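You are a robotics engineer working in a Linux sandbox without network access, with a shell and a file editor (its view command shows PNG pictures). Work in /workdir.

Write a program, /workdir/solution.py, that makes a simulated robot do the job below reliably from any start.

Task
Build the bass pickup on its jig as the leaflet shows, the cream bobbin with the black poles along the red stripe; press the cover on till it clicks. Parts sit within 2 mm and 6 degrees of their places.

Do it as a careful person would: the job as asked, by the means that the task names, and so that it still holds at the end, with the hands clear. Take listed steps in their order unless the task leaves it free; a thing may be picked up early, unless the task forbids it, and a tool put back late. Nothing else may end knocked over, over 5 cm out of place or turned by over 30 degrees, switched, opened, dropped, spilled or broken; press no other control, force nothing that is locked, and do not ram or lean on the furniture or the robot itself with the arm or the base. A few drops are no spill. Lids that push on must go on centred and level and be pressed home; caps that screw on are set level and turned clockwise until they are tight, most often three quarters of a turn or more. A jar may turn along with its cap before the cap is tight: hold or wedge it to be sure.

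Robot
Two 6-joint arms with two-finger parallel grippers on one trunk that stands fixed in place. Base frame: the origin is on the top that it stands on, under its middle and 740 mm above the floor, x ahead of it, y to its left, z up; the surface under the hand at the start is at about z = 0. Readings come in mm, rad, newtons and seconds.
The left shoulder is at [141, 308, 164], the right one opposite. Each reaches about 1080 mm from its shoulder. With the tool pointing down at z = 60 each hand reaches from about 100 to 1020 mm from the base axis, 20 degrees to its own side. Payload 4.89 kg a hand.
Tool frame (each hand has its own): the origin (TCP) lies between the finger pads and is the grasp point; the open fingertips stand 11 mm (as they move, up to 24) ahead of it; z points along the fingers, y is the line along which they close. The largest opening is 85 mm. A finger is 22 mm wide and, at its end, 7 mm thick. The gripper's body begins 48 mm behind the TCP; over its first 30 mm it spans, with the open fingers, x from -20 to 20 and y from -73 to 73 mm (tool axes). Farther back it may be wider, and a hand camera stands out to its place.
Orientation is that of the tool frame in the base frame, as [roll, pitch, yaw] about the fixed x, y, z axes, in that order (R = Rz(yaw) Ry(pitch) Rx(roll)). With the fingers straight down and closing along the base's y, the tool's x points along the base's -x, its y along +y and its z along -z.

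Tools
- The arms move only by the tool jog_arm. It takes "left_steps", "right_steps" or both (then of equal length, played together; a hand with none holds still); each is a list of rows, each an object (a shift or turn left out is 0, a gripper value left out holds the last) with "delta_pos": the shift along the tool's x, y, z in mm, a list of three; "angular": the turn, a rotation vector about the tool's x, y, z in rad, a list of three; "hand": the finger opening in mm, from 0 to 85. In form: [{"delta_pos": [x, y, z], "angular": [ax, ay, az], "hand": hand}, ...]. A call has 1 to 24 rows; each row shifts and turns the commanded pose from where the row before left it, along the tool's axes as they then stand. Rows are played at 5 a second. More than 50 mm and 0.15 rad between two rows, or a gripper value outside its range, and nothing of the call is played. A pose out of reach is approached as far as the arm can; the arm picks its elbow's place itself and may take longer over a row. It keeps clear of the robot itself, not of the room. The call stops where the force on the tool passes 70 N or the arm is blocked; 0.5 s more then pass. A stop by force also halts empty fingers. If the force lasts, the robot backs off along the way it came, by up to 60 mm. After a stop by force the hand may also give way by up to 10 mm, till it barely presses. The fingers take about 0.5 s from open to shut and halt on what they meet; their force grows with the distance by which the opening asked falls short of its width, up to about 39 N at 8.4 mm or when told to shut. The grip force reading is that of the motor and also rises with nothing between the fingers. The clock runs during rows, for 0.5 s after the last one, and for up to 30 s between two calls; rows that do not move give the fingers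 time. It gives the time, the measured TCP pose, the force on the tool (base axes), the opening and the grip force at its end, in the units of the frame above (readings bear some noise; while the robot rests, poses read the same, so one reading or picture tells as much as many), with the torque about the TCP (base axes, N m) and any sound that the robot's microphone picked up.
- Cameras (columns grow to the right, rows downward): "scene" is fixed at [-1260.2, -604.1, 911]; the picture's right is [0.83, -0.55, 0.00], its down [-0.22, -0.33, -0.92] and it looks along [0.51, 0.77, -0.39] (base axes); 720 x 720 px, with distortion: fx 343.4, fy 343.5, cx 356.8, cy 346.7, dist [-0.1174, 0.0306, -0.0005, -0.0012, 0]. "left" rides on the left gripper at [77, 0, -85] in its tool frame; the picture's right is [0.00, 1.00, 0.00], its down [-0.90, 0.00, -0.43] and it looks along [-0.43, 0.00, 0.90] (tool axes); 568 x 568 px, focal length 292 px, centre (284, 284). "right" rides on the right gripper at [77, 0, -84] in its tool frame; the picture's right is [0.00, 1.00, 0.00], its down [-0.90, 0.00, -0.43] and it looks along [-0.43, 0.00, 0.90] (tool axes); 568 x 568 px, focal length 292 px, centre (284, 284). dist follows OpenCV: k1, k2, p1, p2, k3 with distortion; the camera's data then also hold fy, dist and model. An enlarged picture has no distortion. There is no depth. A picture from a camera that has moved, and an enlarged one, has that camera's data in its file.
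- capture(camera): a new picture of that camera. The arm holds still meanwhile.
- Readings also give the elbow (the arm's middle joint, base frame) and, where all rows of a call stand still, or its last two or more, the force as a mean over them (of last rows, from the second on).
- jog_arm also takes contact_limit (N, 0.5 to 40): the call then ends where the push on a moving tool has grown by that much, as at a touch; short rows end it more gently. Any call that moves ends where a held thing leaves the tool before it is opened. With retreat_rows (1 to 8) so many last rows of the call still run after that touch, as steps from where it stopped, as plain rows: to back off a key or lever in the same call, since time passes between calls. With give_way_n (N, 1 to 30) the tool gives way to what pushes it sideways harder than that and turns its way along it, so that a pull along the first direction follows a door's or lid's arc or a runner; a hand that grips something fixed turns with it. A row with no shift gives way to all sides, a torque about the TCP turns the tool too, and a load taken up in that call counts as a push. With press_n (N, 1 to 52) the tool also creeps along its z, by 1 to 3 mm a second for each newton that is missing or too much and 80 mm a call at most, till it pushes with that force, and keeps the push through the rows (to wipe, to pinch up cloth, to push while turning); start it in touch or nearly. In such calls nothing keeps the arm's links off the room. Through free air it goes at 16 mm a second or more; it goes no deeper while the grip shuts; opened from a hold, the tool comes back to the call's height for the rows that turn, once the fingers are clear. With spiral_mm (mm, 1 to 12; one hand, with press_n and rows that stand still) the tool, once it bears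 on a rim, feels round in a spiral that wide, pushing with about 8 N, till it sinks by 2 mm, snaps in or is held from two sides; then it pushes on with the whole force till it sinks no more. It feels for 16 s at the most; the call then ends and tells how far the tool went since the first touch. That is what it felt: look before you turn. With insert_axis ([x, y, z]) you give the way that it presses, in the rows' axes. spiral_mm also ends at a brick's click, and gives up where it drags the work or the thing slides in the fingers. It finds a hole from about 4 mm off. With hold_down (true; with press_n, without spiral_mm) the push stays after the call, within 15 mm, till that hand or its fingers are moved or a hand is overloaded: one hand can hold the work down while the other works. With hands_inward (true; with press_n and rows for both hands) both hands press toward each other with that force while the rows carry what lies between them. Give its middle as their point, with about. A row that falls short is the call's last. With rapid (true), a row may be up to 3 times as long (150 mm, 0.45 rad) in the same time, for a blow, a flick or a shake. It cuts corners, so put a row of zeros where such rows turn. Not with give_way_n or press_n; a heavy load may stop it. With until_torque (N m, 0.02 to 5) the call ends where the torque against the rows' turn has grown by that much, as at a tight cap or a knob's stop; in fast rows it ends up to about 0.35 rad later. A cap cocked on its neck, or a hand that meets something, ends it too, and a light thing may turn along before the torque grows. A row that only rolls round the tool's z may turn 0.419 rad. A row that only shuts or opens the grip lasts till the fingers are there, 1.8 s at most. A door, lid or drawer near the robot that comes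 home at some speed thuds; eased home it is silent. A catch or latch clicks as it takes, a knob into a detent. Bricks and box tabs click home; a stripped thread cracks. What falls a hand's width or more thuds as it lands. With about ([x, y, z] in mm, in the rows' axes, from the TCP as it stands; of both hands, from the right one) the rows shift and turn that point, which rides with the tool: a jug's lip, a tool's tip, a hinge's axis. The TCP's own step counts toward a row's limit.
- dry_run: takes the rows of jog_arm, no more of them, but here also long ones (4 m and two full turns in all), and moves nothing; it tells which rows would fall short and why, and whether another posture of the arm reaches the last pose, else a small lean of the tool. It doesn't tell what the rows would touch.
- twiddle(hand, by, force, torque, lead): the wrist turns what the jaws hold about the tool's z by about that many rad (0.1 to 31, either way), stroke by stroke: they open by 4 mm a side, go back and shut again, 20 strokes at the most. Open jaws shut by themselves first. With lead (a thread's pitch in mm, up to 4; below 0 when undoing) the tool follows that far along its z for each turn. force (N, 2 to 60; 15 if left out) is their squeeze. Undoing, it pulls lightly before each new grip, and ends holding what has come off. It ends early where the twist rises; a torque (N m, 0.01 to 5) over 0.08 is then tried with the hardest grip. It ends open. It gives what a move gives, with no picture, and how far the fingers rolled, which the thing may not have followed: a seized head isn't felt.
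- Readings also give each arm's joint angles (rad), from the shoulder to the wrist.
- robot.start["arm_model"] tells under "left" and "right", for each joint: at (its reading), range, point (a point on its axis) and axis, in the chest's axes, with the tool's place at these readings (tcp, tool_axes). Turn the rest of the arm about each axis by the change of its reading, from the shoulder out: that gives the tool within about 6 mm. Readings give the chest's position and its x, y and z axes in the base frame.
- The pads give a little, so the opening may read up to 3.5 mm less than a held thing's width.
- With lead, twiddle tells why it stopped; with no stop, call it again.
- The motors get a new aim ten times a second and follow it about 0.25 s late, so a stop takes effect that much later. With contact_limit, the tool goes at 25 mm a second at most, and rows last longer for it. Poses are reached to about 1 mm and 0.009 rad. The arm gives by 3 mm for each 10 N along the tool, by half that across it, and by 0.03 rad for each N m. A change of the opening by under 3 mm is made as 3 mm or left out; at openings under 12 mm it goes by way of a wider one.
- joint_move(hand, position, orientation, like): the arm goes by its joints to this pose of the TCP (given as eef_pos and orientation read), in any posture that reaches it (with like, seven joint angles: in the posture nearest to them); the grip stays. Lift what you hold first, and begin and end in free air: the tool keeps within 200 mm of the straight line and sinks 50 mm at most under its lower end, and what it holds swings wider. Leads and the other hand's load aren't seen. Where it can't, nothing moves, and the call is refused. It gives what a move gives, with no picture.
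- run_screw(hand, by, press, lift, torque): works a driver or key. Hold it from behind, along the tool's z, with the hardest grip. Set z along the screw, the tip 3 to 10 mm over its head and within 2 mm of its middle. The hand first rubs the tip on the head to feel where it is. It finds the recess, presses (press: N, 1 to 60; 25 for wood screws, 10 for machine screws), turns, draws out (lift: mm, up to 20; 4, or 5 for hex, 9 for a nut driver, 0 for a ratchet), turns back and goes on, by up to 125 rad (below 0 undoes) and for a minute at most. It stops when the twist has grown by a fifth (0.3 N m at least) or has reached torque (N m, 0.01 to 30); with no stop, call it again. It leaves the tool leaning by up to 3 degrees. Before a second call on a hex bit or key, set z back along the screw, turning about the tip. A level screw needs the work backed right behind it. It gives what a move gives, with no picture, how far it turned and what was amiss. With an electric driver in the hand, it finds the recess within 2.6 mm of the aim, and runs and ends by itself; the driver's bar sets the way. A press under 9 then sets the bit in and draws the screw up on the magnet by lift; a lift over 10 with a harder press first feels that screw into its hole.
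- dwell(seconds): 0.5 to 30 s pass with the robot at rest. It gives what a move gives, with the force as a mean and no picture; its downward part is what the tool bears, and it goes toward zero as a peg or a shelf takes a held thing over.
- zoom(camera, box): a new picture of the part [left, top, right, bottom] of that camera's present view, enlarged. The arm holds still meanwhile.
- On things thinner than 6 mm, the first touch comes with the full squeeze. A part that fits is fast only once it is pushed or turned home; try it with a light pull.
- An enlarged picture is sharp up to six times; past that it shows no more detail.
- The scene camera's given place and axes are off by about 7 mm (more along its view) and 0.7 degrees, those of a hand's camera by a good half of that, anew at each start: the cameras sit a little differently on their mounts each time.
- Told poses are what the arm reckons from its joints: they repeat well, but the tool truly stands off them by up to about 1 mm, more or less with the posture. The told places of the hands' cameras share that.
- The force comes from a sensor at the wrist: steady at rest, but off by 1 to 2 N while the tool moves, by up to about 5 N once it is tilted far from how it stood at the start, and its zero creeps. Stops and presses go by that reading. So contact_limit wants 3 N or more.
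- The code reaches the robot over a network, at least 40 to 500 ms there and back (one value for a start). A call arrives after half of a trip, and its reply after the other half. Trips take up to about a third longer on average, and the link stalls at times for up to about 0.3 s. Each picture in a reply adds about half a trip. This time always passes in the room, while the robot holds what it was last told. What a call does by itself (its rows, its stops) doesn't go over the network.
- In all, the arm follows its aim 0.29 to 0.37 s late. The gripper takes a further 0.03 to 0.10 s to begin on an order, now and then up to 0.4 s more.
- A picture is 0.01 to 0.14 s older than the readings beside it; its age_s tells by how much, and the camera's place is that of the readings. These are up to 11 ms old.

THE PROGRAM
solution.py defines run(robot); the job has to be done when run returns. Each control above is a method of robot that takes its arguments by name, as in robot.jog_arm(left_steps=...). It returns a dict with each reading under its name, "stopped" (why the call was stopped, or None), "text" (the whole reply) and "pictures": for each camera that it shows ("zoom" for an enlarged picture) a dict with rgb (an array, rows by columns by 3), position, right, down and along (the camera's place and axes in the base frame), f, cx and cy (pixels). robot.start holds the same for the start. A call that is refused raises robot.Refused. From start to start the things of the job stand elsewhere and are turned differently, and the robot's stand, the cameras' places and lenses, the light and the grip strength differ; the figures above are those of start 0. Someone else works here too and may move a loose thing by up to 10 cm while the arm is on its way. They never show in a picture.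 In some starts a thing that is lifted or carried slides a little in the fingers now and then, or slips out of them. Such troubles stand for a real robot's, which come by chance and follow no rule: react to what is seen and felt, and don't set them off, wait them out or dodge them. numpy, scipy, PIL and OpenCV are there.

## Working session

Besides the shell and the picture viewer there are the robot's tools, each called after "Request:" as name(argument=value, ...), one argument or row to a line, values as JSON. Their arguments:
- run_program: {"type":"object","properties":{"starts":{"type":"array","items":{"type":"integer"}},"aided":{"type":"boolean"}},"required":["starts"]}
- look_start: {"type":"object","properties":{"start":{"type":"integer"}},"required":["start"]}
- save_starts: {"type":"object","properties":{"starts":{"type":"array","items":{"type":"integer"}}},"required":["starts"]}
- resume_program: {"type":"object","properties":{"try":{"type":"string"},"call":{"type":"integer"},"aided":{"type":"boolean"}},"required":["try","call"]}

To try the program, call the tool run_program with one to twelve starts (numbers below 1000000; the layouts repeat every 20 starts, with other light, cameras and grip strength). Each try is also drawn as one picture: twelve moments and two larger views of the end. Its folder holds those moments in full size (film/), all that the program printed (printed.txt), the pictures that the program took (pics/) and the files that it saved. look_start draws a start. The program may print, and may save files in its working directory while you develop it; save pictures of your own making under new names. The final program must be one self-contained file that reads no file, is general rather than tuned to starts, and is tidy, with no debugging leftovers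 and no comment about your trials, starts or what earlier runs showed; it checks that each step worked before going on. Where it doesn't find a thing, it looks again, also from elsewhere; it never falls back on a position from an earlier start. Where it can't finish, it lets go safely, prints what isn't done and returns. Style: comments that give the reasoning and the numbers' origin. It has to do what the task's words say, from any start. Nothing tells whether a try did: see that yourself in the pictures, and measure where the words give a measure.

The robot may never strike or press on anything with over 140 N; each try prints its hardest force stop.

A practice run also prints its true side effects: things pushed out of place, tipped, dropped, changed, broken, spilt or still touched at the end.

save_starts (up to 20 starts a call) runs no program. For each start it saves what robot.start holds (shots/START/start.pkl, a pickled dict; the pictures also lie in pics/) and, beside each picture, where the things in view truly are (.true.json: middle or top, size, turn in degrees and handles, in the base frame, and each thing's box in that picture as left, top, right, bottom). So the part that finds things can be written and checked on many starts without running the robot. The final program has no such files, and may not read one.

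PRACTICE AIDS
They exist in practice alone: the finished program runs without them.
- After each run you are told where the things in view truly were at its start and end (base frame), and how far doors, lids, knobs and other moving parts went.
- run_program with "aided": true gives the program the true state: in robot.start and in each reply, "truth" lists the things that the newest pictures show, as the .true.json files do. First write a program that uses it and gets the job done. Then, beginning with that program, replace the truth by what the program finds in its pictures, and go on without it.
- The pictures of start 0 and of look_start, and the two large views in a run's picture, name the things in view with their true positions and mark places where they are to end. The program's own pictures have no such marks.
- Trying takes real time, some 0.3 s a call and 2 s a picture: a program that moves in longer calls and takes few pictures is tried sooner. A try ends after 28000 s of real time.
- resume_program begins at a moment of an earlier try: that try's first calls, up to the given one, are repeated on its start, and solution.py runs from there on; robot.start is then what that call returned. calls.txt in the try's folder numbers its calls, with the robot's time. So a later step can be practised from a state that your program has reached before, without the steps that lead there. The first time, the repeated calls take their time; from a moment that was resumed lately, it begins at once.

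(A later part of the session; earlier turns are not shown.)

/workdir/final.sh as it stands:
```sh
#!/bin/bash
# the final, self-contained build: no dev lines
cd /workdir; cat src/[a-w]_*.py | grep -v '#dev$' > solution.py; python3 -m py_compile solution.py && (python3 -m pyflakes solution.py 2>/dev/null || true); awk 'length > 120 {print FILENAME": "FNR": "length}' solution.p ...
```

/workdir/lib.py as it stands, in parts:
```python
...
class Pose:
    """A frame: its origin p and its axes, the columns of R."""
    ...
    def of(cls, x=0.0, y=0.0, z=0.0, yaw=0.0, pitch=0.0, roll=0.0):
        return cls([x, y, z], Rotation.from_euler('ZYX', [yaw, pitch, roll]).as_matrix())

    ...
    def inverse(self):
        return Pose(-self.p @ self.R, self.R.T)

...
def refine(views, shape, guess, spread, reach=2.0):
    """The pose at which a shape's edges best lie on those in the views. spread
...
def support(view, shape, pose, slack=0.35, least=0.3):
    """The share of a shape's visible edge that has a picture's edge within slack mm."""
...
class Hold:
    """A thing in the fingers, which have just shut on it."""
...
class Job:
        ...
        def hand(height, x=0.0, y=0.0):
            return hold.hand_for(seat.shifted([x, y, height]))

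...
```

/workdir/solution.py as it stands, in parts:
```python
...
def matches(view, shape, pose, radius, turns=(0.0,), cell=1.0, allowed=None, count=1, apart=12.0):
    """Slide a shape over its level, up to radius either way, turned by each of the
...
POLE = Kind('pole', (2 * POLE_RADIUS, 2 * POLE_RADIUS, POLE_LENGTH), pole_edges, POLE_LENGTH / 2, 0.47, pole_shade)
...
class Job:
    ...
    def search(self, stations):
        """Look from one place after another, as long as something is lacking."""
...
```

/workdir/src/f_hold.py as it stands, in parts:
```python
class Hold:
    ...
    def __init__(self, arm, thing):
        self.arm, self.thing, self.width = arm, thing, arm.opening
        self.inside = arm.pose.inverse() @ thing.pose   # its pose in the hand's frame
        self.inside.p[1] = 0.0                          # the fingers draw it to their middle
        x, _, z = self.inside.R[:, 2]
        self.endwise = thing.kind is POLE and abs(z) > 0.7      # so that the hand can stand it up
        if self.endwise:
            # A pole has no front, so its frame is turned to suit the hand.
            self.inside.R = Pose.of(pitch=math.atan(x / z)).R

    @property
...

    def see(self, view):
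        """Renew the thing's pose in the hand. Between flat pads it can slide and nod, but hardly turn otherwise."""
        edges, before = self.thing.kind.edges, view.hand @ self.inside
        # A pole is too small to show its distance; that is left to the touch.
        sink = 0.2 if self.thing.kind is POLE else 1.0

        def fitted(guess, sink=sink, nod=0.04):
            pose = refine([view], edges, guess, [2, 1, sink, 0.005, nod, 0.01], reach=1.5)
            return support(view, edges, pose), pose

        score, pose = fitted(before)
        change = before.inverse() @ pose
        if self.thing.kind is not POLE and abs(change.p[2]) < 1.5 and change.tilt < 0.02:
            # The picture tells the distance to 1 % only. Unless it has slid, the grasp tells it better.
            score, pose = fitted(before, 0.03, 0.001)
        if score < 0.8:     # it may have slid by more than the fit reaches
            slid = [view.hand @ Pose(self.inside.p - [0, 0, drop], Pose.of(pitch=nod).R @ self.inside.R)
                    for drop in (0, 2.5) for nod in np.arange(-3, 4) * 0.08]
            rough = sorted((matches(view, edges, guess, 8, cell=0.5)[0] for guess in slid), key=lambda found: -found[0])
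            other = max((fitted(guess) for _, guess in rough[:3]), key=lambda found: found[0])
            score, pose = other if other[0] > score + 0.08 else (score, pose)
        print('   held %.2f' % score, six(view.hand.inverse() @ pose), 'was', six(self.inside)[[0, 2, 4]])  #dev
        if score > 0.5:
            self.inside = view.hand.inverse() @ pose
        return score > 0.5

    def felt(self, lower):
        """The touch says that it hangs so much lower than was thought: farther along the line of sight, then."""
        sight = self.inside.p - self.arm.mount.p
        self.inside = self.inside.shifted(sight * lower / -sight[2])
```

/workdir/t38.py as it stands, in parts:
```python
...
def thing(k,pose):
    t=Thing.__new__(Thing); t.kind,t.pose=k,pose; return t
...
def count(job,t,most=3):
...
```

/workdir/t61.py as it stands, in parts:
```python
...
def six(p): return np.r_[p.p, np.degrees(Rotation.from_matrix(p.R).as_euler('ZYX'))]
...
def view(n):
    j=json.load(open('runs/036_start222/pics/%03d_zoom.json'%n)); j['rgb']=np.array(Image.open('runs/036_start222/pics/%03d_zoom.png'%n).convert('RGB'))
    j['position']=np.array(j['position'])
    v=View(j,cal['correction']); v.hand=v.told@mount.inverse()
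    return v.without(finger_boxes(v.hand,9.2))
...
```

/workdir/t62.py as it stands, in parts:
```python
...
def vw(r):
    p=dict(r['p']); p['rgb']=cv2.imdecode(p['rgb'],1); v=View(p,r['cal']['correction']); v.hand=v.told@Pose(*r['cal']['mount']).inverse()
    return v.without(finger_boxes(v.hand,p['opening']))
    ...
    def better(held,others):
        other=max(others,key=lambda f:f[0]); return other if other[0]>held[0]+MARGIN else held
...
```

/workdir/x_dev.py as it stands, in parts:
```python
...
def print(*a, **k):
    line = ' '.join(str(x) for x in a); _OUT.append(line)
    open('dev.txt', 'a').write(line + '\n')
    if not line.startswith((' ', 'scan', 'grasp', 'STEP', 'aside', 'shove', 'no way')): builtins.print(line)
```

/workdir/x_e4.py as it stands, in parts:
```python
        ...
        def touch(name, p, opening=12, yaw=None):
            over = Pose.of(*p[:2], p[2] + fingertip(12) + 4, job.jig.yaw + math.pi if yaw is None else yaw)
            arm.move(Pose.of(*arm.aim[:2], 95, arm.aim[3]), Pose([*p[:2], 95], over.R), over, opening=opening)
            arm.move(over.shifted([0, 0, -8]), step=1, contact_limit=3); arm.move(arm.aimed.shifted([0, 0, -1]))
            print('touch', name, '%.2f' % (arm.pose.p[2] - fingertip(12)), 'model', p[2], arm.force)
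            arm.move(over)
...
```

View /workdir/m1.png

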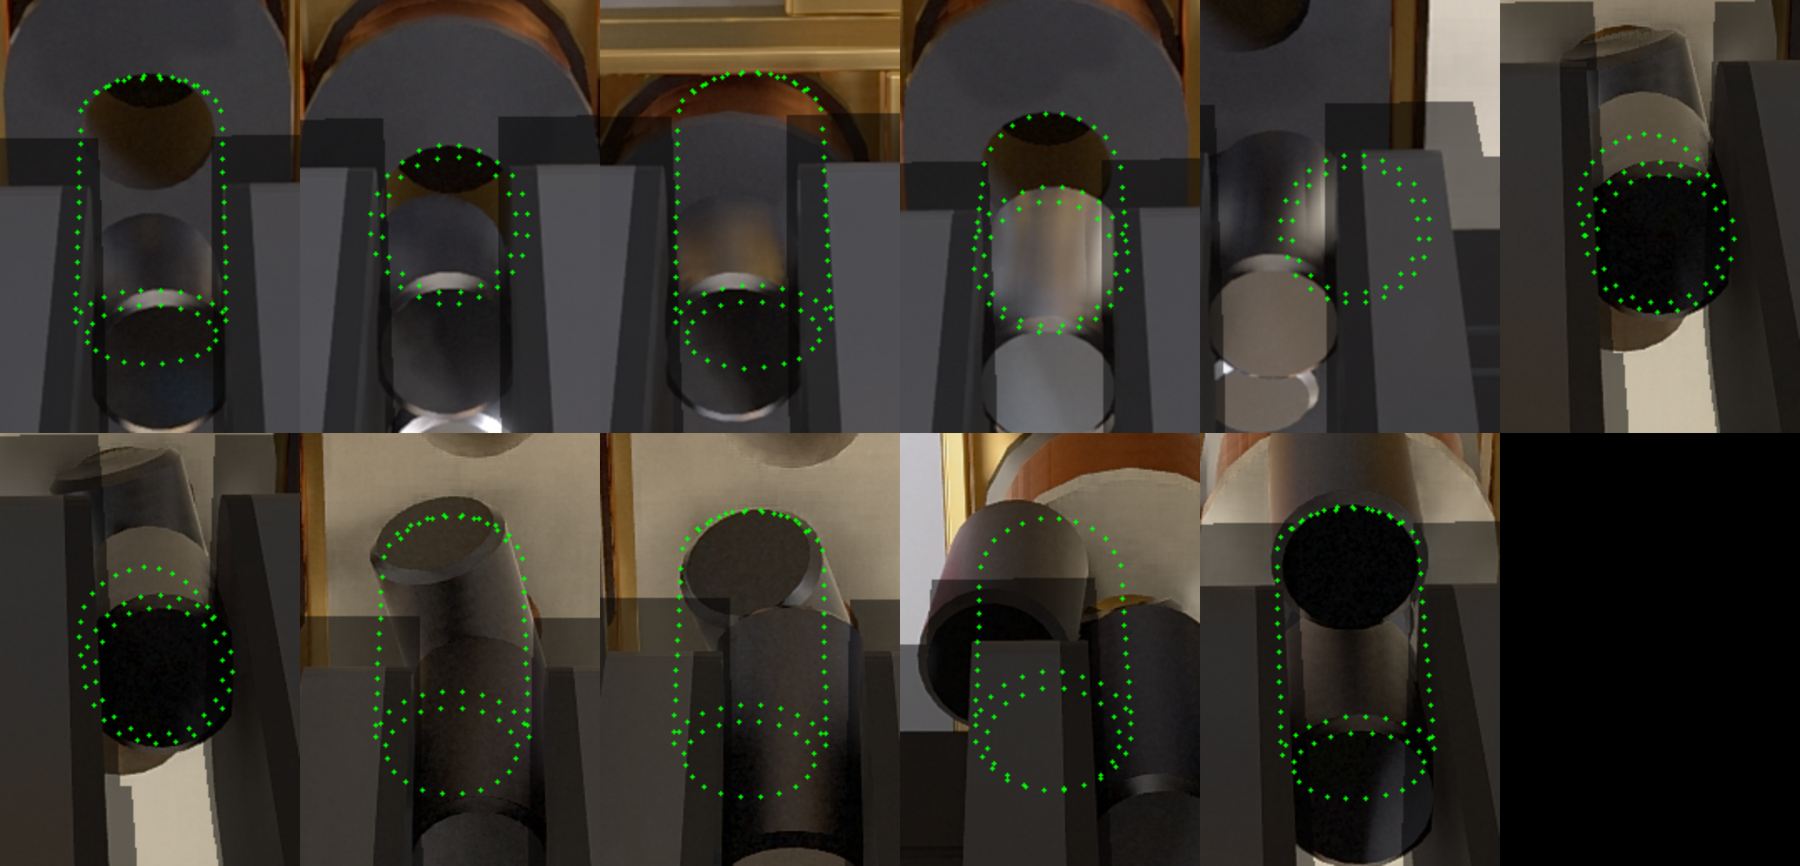

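```bash
cd /workdir && cat > t65.py <<'E'
from t62 import *
def see3(self,view):
    def fitted(guess,sink=0.2,nod=0.04,reach=1.5):
        pose=refine([view],pole_edges,guess,[2,1,sink,0.005,nod,0.01],reach)
        return support(view,pole_edges,pose),pose
    score,pose=fitted(view.hand@self.inside)
    if score<0.93:
        gripped=view.hand@self.gripped
        fits=[(score,pose)]+[fitted(gripped@Pose.of(x),nod=0.01,reach=0.6) for x in (0,-0.5,0.5,-1,1)]
        score,pose=max(fits,key=lambda f:f[0]-0.04*min(2,np.linalg.norm(f[1].p-gripped.p)))
    self.inside=view.hand.inverse()@pose
    return score
def one(group):
    x,z,n=group[0]['was']; h=Hold.__new__(Hold); h.inside=h.gripped=Pose.of(x,0,z,pitch=np.radians(n)); out=[]
    for r in group: out.append((see3(h,vw(r)),*six(h.inside)[[0,2,4]]))
    return out
if __name__=='__main__':
    G=[list(g) for k,g in itertools.groupby(R,key=lambda r:(r['run'],r['grasp']))]
    with Pool() as P: O=P.map(one,G)
    nat=[o[0] for g,O_ in zip(G,O) for o in O_ if not any(k in g[0]['run'] for k in ('028_start100','029_start109'))]
    print(len(nat),np.sort(nat)[:12])
    for g,o in zip(G,O):
        if min(x[0] for x in o)<0.88 or any(k in g[0]['run'] for k in ('028_start100','029_start109')) and len(g)>2:
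            print(g[0]['run'],g[0]['step'],g[0]['was'])
            for r,x in zip(g,o): print('    ',r['pic'],np.array(x),'old',r['score'],[t['tilt'] for t in (r['p']['truth'] or []) if 'pole' in t['name'] and t['centre'][2]>50])
    for x0 in (-0.5,0,0.5,1):
        h=Hold.__new__(Hold); h.inside=h.gripped=Pose.of(x0,0,-26.4)
        print(x0,[(n,round(see3(h,view(n)),2),six(h.inside)[[0,4]]) for n in (390,393)])
E
OMP_NUM_THREADS=1 OPENBLAS_NUM_THREADS=1 python3 t65.py
```

```text
828 [0.85 0.9  0.9  0.9  0.91 0.91 0.91 0.91 0.91 0.91 0.91 0.92]
runs/027_start74/ 4 [  0.51 -28.06  -0.16]
     64 [  0.85   0.55 -28.07  -0.12] old 0.82 [0]
     66 [  0.97   0.61 -28.06  -0.48] old 0.94 [0]
runs/028_start100/ 7 [  0.17 -26.47  -0.39]
     183 [  0.97   0.05 -26.48   0.27] old 1.0 [1]
     185 [  1.     0.17 -26.5   -0.86] old 1.0 [1]
     187 [  0.83  -0.58 -26.45  -0.12] old 0.78 [18]
     189 [  0.86  -0.55 -26.51  -0.49] old 0.75 [19]
     191 [  0.77  -0.31 -26.57  -1.91] old 0.74 [19]
runs/028_start100/ 7 [  0.   -26.57  -0.12]
     281 [  1.     0.24 -26.59   0.19] old 1.0 [178]
     283 [  0.97  -0.03 -26.56   5.77] old 1.0 [175]
     285 [  0.83  -0.99 -26.49   9.51] old 0.88 [163]
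     287 [  0.83  -0.75 -26.51  11.74] old 0.78 [179]
runs/028_start100/ 7 [  0.1  -26.17  -0.1 ]
     374 [  1.     0.2  -26.19   0.21] old 0.97 [178, 0]
     376 [  0.93   0.21 -26.2    0.15] old 0.93 [180, 0]
     378 [  0.97   0.11 -26.13   5.9 ] old 0.85 [169, 5]
     380 [  0.93   0.06 -26.07   5.75] old 0.94 [180, 0]
     382 [  1.     0.01 -26.02   5.78] old 0.87 [177, 4]
     384 [  0.97  -0.02 -25.97   5.81] old 0.95 [176, 5]
runs/028_start100/ 7 [ -0.18 -26.07   0.13]
     396 [  1.     0.11 -26.09   0.26] old 1.0 [180, 0]
     398 [  1.     0.72 -26.05  -2.91] old 0.88 [175, 0]
     400 [  0.85   0.94 -26.04   0.05] old 0.8 [171, 6]
     402 [  0.82  -0.6  -26.05   0.7 ] old 0.89 [167, 7]
     404 [  0.81  -0.7  -26.11   0.16] old 0.86 [151, 2]
runs/029_start109/ 4 [  0.14 -26.67   0.04]
     65 [  0.97  -0.02 -26.67  -0.33] old 0.97 [0]
     67 [  1.     0.03 -26.66  -0.45] old 1.0 [0]
     69 [  1.    -0.   -26.65  -0.38] old 0.88 [0]
     71 [  1.     0.   -26.64  -0.51] old 0.86 [0]
     73 [  1.    -0.01 -26.63  -0.45] old 0.94 [1]
     75 [  0.97  -0.09 -26.61   0.02] old 0.94 [0]
     77 [  1.    -0.02 -26.6   -0.54] old 0.97 [2]
     79 [  1.    -0.02 -26.6   -0.57] old 0.97 [1]
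runs/029_start109/ 4 [  0.29 -26.37   0.1 ]
     83 [  1.    -0.15 -26.38  -0.48] old 0.97 [0]
     85 [  0.94  -0.12 -26.34  -0.28] old 0.94 [0]
     87 [  1.    -0.12 -26.33  -0.58] old 0.88 [0]
     89 [  1.    -0.13 -26.32  -0.44] old 0.88 [1]
     91 [  1.    -0.12 -26.31  -0.54] old 0.94 [1]
     93 [  1.    -0.13 -26.3   -0.55] old 0.94 [1]
     95 [  1.    -0.15 -26.28  -0.4 ] old 0.84 [1]
     97 [  0.97  -0.16 -26.25  -0.4 ] old 0.88 [1]
runs/029_start109/ 4 [ -0.42 -26.67  -0.24]
     101 [  1.    -0.47 -26.68  -0.61] old 1.0 [1]
     103 [  1.    -0.4  -26.65  -0.87] old 1.0 [1]
     105 [  1.    -0.42 -26.64  -0.84] old 0.82 [1]
     107 [  1.    -0.44 -26.62  -0.77] old 0.77 [1]
     109 [  0.97  -0.47 -26.6   -0.64] old 0.91 [0]
     111 [  1.    -0.5  -26.6   -0.64] old 0.94 [8]
     113 [  1.    -0.51 -26.59  -0.61] old 0.88 [5]
     115 [  1.    -0.5  -26.6   -0.74] old 0.82 [5]
runs/029_start109/ 4 [ -0.08 -26.37   0.22]
     119 [  0.94  -0.39 -26.38  -0.49] old 0.94 [2]
     121 [  1.    -0.43 -26.35  -0.02] old 0.94 [1]
     123 [  0.97  -0.4  -26.33  -0.12] old 0.85 [1]
     125 [  1.    -0.37 -26.3   -0.47] old 0.85 [1]
     127 [  1.    -0.39 -26.28  -0.43] old 0.91 [1]
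     129 [  0.97  -0.59 -26.24   0.68] old 0.91 [0]
     131 [  0.97  -0.48 -26.22  -0.25] old 0.88 [0]
     133 [  1.    -0.45 -26.2   -0.47] old 0.94 [0]
runs/029_start109/ 4 [  0.03 -26.37   0.16]
     137 [  1.    -0.24 -26.37  -0.2 ] old 1.0 [0]
     139 [  1.    -0.17 -26.36  -0.57] old 1.0 [0]
     141 [  1.    -0.23 -26.34  -0.33] old 0.91 [1]
     143 [  1.    -0.22 -26.34  -0.37] old 0.91 [1]
     145 [  1.    -0.22 -26.32  -0.33] old 0.84 [1]
     147 [  0.97  -0.22 -26.3   -0.41] old 0.84 [1]
     149 [  1.    -0.24 -26.29  -0.45] old 0.94 [1]
     151 [  0.97  -0.26 -26.27  -0.41] old 0.91 [1]
runs/029_start109/ 4 [  0.28 -26.17   0.12]
     155 [  1.    -0.18 -26.18  -0.32] old 1.0 [0]
     157 [  0.97  -0.14 -26.17  -0.39] old 0.97 [0]
     159 [  1.    -0.12 -26.17  -0.56] old 0.94 [1]
     161 [  1.    -0.14 -26.16  -0.51] old 0.84 [1]
     163 [  1.    -0.13 -26.16  -0.5 ] old 0.91 [1]
     165 [  1.    -0.12 -26.15  -0.56] old 0.97 [1]
     167 [  1.    -0.13 -26.14  -0.48] old 0.94 [1]
     169 [  1.    -0.16 -26.13  -0.4 ] old 0.91 [1]
runs/029_start109/ 4 [ -0.1  -26.47  -0.19]
     173 [  1.    -0.45 -26.48  -0.41] old 1.0 [0]
     175 [  1.    -0.45 -26.45  -0.44] old 1.0 [0]
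     177 [  1.    -0.41 -26.44  -0.67] old 0.82 [1]
     179 [  0.94  -0.41 -26.44  -0.74] old 0.91 [1]
     181 [  1.    -0.44 -26.43  -0.54] old 0.84 [0]
     183 [  1.    -0.49 -26.41  -0.26] old 0.94 [1]
     185 [  1.    -0.47 -26.4   -0.69] old 0.81 [2]
     187 [  1.    -0.45 -26.4   -0.61] old 0.94 [0]
runs/029_start109/ 4 [  0.08 -26.17  -0.01]
     191 [  1.     0.01 -26.17  -0.4 ] old 1.0 [1]
     193 [  1.     0.07 -26.14  -0.61] old 1.0 [1]
     195 [  1.     0.06 -26.12  -0.64] old 0.81 [1]
     197 [  0.97   0.01 -26.1   -0.56] old 0.79 [1]
     199 [  1.    -0.   -26.09  -0.49] old 0.79 [1]
     201 [  0.97  -0.04 -26.07  -0.26] old 0.91 [1]
     203 [  1.     0.01 -26.06  -0.65] old 0.97 [2]
     205 [  1.    -0.06 -26.03  -0.34] old 0.88 [1]
runs/029_start109/ 4 [  0.05 -26.57   0.23]
     209 [  0.97  -0.06 -26.57  -0.13] old 0.97 [1]
     211 [  0.94  -0.04 -26.55  -0.13] old 0.94 [1]
     213 [  0.97  -0.04 -26.55  -0.2 ] old 0.87 [1]
     215 [  0.97  -0.05 -26.54  -0.17] old 0.88 [1]
     217 [  0.94  -0.08 -26.53   0.01] old 0.97 [1]
     219 [  1.    -0.08 -26.52  -0.07] old 0.94 [1]
     221 [  0.97  -0.07 -26.51  -0.36] old 0.94 [1]
     223 [  1.    -0.06 -26.51  -0.23] old 0.91 [1]
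runs/029_start109/ 4 [  0.17 -26.27  -0.23]
     227 [  0.97  -0.22 -26.28  -0.5 ] old 0.97 [2]
     229 [  1.    -0.22 -26.24  -0.24] old 1.0 [1]
     231 [  1.    -0.2  -26.22  -0.67] old 0.88 [1]
     233 [  1.    -0.22 -26.22  -0.86] old 0.94 [6]
     235 [  1.    -0.24 -26.23  -0.61] old 0.88 [6]
     237 [  1.    -0.22 -26.23  -0.65] old 0.85 [6]
     239 [  1.    -0.28 -26.23  -0.35] old 0.88 [6]
     241 [  1.    -0.23 -26.22  -0.6 ] old 0.82 [6]
runs/029_start109/ 4 [ -0.27 -26.27   0.11]
     245 [  1.    -0.6  -26.28  -0.39] old 1.0 [1]
     247 [  1.    -0.51 -26.26  -0.57] old 1.0 [1]
     249 [  1.    -0.53 -26.25  -0.51] old 0.82 [1]
     251 [  1.    -0.56 -26.23  -0.5 ] old 0.94 [1]
     253 [  0.97  -0.57 -26.22  -0.5 ] old 0.91 [0]
     255 [  0.97  -0.63 -26.2   -0.24] old 0.88 [1]
     257 [  0.97  -0.58 -26.2   -0.49] old 0.88 [2]
     259 [  1.    -0.58 -26.19  -0.53] old 0.97 [1]
runs/029_start109/ 4 [  0.18 -26.37   0.1 ]
     263 [  1.    -0.01 -26.38  -0.34] old 1.0 [2]
     265 [  1.     0.06 -26.35  -0.45] old 1.0 [2]
     267 [  1.     0.02 -26.33  -0.41] old 0.83 [1]
     269 [  0.97   0.02 -26.3   -0.53] old 0.76 [1]
     271 [  0.97   0.01 -26.29  -0.56] old 0.82 [1]
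     273 [  1.    -0.01 -26.29  -0.49] old 0.88 [1]
     275 [  1.    -0.03 -26.28  -0.45] old 0.91 [0]
     277 [  1.    -0.01 -26.27  -0.48] old 0.97 [1]
runs/029_start109/ 4 [  0.03 -26.07  -0.13]
     281 [  1.    -0.35 -26.08  -0.52] old 1.0 [2]
     283 [  0.94  -0.34 -26.06  -0.32] old 0.94 [1]
     285 [  1.    -0.31 -26.04  -0.75] old 0.91 [1]
     287 [  1.    -0.35 -26.04  -0.76] old 0.89 [9]
     289 [  1.    -0.4  -26.04  -0.36] old 0.91 [11]
-0.5 [(390, 0.71, array([0.07, 0.97])), (393, 0.84, array([-0.09,  3.42]))]
0 [(390, 0.71, array([0.07, 0.98])), (393, 0.84, array([-0.09,  3.35]))]
0.5 [(390, 0.71, array([0.18, 0.48])), (393, 0.84, array([-0.07,  3.35]))]
1 [(390, 0.74, array([0.07, 0.98])), (393, 0.84, array([-0.09,  3.37]))]
```

```bash
cd /workdir && cp -r src src_v1 && python3 - <<'E'
f='src/f_hold.py'; s=open(f).read()
a=s.index("    def see(self, view):"); b=s.index("    def felt(self, lower):")
new='''    def fit(self, view, guess, sink, nod, reach=1.5):
        """(share of its edges that show, pose). Between flat pads it can slide and nod, but hardly turn otherwise."""
        edges = self.thing.kind.edges
        pose = refine([view], edges, guess, [2, 1, sink, 0.005, nod, 0.01], reach)
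        return support(view, edges, pose), pose

    def fit_pole(self, view):
        """A pole is too small to show its distance; that is left to the touch."""
        fits, gripped = [self.fit(view, view.hand @ self.inside, 0.2, 0.04)], view.hand @ self.gripped
        if fits[0][0] < 0.93:
            # The holes and seated poles behind it have the same round edges, and would mislead a wide
            # search. So only narrow fits compete, and a mm from the grasp costs as much as one edge point.
            fits += [self.fit(view, gripped @ Pose.of(x), 0.2, 0.01, reach=0.6) for x in (0, -0.5, 0.5, -1, 1)]
        return max(fits, key=lambda found: found[0] - 0.04 * min(2, np.linalg.norm(found[1].p - gripped.p)))

    def fit_flat(self, view):
        edges, before = self.thing.kind.edges, view.hand @ self.inside
        score, pose = self.fit(view, before, 1.0, 0.04)
        change = before.inverse() @ pose
        if abs(change.p[2]) < 1.5 and change.tilt < 0.02:
            # The picture tells the distance to 1 % only. Unless it has slid, the grasp tells it better.
            score, pose = self.fit(view, before, 0.03, 0.001)
        if score < 0.8:     # it may have slid by more than the fit reaches
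            slid = [view.hand @ Pose(self.inside.p - [0, 0, drop], Pose.of(pitch=nod).R @ self.inside.R)
                    for drop in (0, 2.5) for nod in np.arange(-3, 4) * 0.08]
            rough = sorted((matches(view, edges, guess, 8, cell=0.5)[0] for guess in slid), key=lambda found: -found[0])
            other = max((self.fit(view, guess, 1.0, 0.04) for _, guess in rough[:3]), key=lambda found: found[0])
            score, pose = other if other[0] > score + 0.08 else (score, pose)
        return score, pose

    def see(self, view):
        """Renew the thing's pose in the hand. False if it does not show clearly, and has to be taken anew."""
        # A pole's true fit shows some nine tenths of its edges; one that mixes in a hole's shows about 0.7.
        fit, least = (self.fit_pole, 0.75) if self.thing.kind is POLE else (self.fit_flat, 0.5)
        score, pose = fit(view)
        print('   held %.2f' % score, six(view.hand.inverse() @ pose), 'was', six(self.inside)[[0, 2, 4]])  #dev
        if score > least:
            self.inside = view.hand.inverse() @ pose
        return score > least

'''
s=s[:a]+new+s[b:]
old="""            self.inside.R = Pose.of(pitch=math.atan(x / z)).R
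"""
assert s.count(old)==1
s=s.replace(old,old+"        self.gripped = self.inside                      # stays as it is when the pictures renew the other\n")
open(f,'w').write(s)
E
./final.sh && python3 lint.py; diff final_v1.py solution.py; sed -n 62,92p solution.py; python3 - <<'E'
import t61,solution as N,numpy as np
from t61 import view,six
for x0 in (-0.3,0.3):
    h=N.Hold.__new__(N.Hold); h.thing=type('T',(),dict(kind=N.POLE)); h.inside=h.gripped=N.Pose.of(x0,0,-26.4)
    out=[]
    for n in (297,300,319,353):
        v=view(n); v.hand=N.Pose(v.hand.p,v.hand.R); out.append((n,h.see(v),six(h.inside)[[0,4]]))
    print(out)
h.inside=h.gripped; v=view(390); v.hand=N.Pose(v.hand.p,v.hand.R); print('leaning',h.see(v))
E
```

```text
1817 solution.py
unused def run
undefined set()
1109a1110
>         self.gripped = self.inside                      # stays as it is when the pictures renew the other
1131,1139c1132,1145
<     def see(self, view):
<         """Renew the thing's pose in the hand. Between flat pads it can slide and nod, but hardly turn otherwise."""
<         edges, before = self.thing.kind.edges, view.hand @ self.inside
<         # A pole is too small to show its distance; that is left to the touch.
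<         sink = 0.2 if self.thing.kind is POLE else 1.0
< 
<         def fitted(guess, sink=sink, nod=0.04):
<             pose = refine([view], edges, guess, [2, 1, sink, 0.005, nod, 0.01], reach=1.5)
<             return support(view, edges, pose), pose
---
>     def fit(self, view, guess, sink, nod, reach=1.5):
>         """(share of its edges that show, pose). Between flat pads it can slide and nod, but hardly turn otherwise."""
>         edges = self.thing.kind.edges
>         pose = refine([view], edges, guess, [2, 1, sink, 0.005, nod, 0.01], reach)
>         return support(view, edges, pose), pose
> 
>     def fit_pole(self, view):
>         """A pole is too small to show its distance; that is left to the touch."""
>         fits, gripped = [self.fit(view, view.hand @ self.inside, 0.2, 0.04)], view.hand @ self.gripped
>         if fits[0][0] < 0.93:
>             # The holes and seated poles behind it have the same round edges, and would mislead a wide
>             # search. So only narrow fits compete, and a mm from the grasp costs as much as one edge point.
>             fits += [self.fit(view, gripped @ Pose.of(x), 0.2, 0.01, reach=0.6) for x in (0, -0.5, 0.5, -1, 1)]
>         return max(fits, key=lambda found: found[0] - 0.04 * min(2, np.linalg.norm(found[1].p - gripped.p)))
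1141c1147,1149
<         score, pose = fitted(before)
---
>     def fit_flat(self, view):
>         edges, before = self.thing.kind.edges, view.hand @ self.inside
>         score, pose = self.fit(view, before, 1.0, 0.04)
1143c1151
<         if self.thing.kind is not POLE and abs(change.p[2]) < 1.5 and change.tilt < 0.02:
---
>         if abs(change.p[2]) < 1.5 and change.tilt < 0.02:
1145c1153
<             score, pose = fitted(before, 0.03, 0.001)
---
>             score, pose = self.fit(view, before, 0.03, 0.001)
1150c1158
<             other = max((fitted(guess) for _, guess in rough[:3]), key=lambda found: found[0])
---
>             other = max((self.fit(view, guess, 1.0, 0.04) for _, guess in rough[:3]), key=lambda found: found[0])
1152c1160,1167
<         if score > 0.5:
---
>         return score, pose
> 
>     def see(self, view):
>         """Renew the thing's pose in the hand. False if it does not show clearly, and has to be taken anew."""
>         # A pole's true fit shows some nine tenths of its edges; one that mixes in a hole's shows about 0.7.
>         fit, least = (self.fit_pole, 0.75) if self.thing.kind is POLE else (self.fit_flat, 0.5)
>         score, pose = fit(view)
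>         if score > least:
1154c1169
<         return score > 0.5
---
>         return score > least
class Pose:
    """A frame: its origin p and its axes, the columns of R."""

    def __init__(self, p, R):
        self.p, self.R = np.array(p, float), R

    @classmethod
    def of(cls, x=0.0, y=0.0, z=0.0, yaw=0.0, pitch=0.0, roll=0.0):
        return cls([x, y, z], Rotation.from_euler('ZYX', [yaw, pitch, roll]).as_matrix())

    def __matmul__(self, other):
        """Another frame, or points, given in this frame's axes."""
        if isinstance(other, Pose):
            return Pose(self.p + self.R @ other.p, self.R @ other.R)
        return self.p + np.asarray(other, float) @ self.R.T

    def inverse(self):
        return Pose(-self.p @ self.R, self.R.T)

    def shifted(self, offset):
        """Shifted along the base's axes."""
        return Pose(self.p + offset, self.R)

    def nudged(self, six):
        """Shifted along and turned about its own axes."""
        return self @ Pose(six[:3], Rotation.from_rotvec(six[3:6]).as_matrix())

    @property
    def yaw(self):
        return math.atan2(self.R[1, 0], self.R[0, 0])

[(297, True, array([-0.61,  0.26])), (300, True, array([-0.6 ,  0.24])), (319, True, array([-0.49, -0.25])), (353, True, array([-0.56, -0.29]))]
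[(297, True, array([-0.61,  0.26])), (300, True, array([-0.61,  0.29])), (319, True, array([-0.52, -0.13])), (353, True, array([-0.58, -0.2 ]))]
leaning False
```

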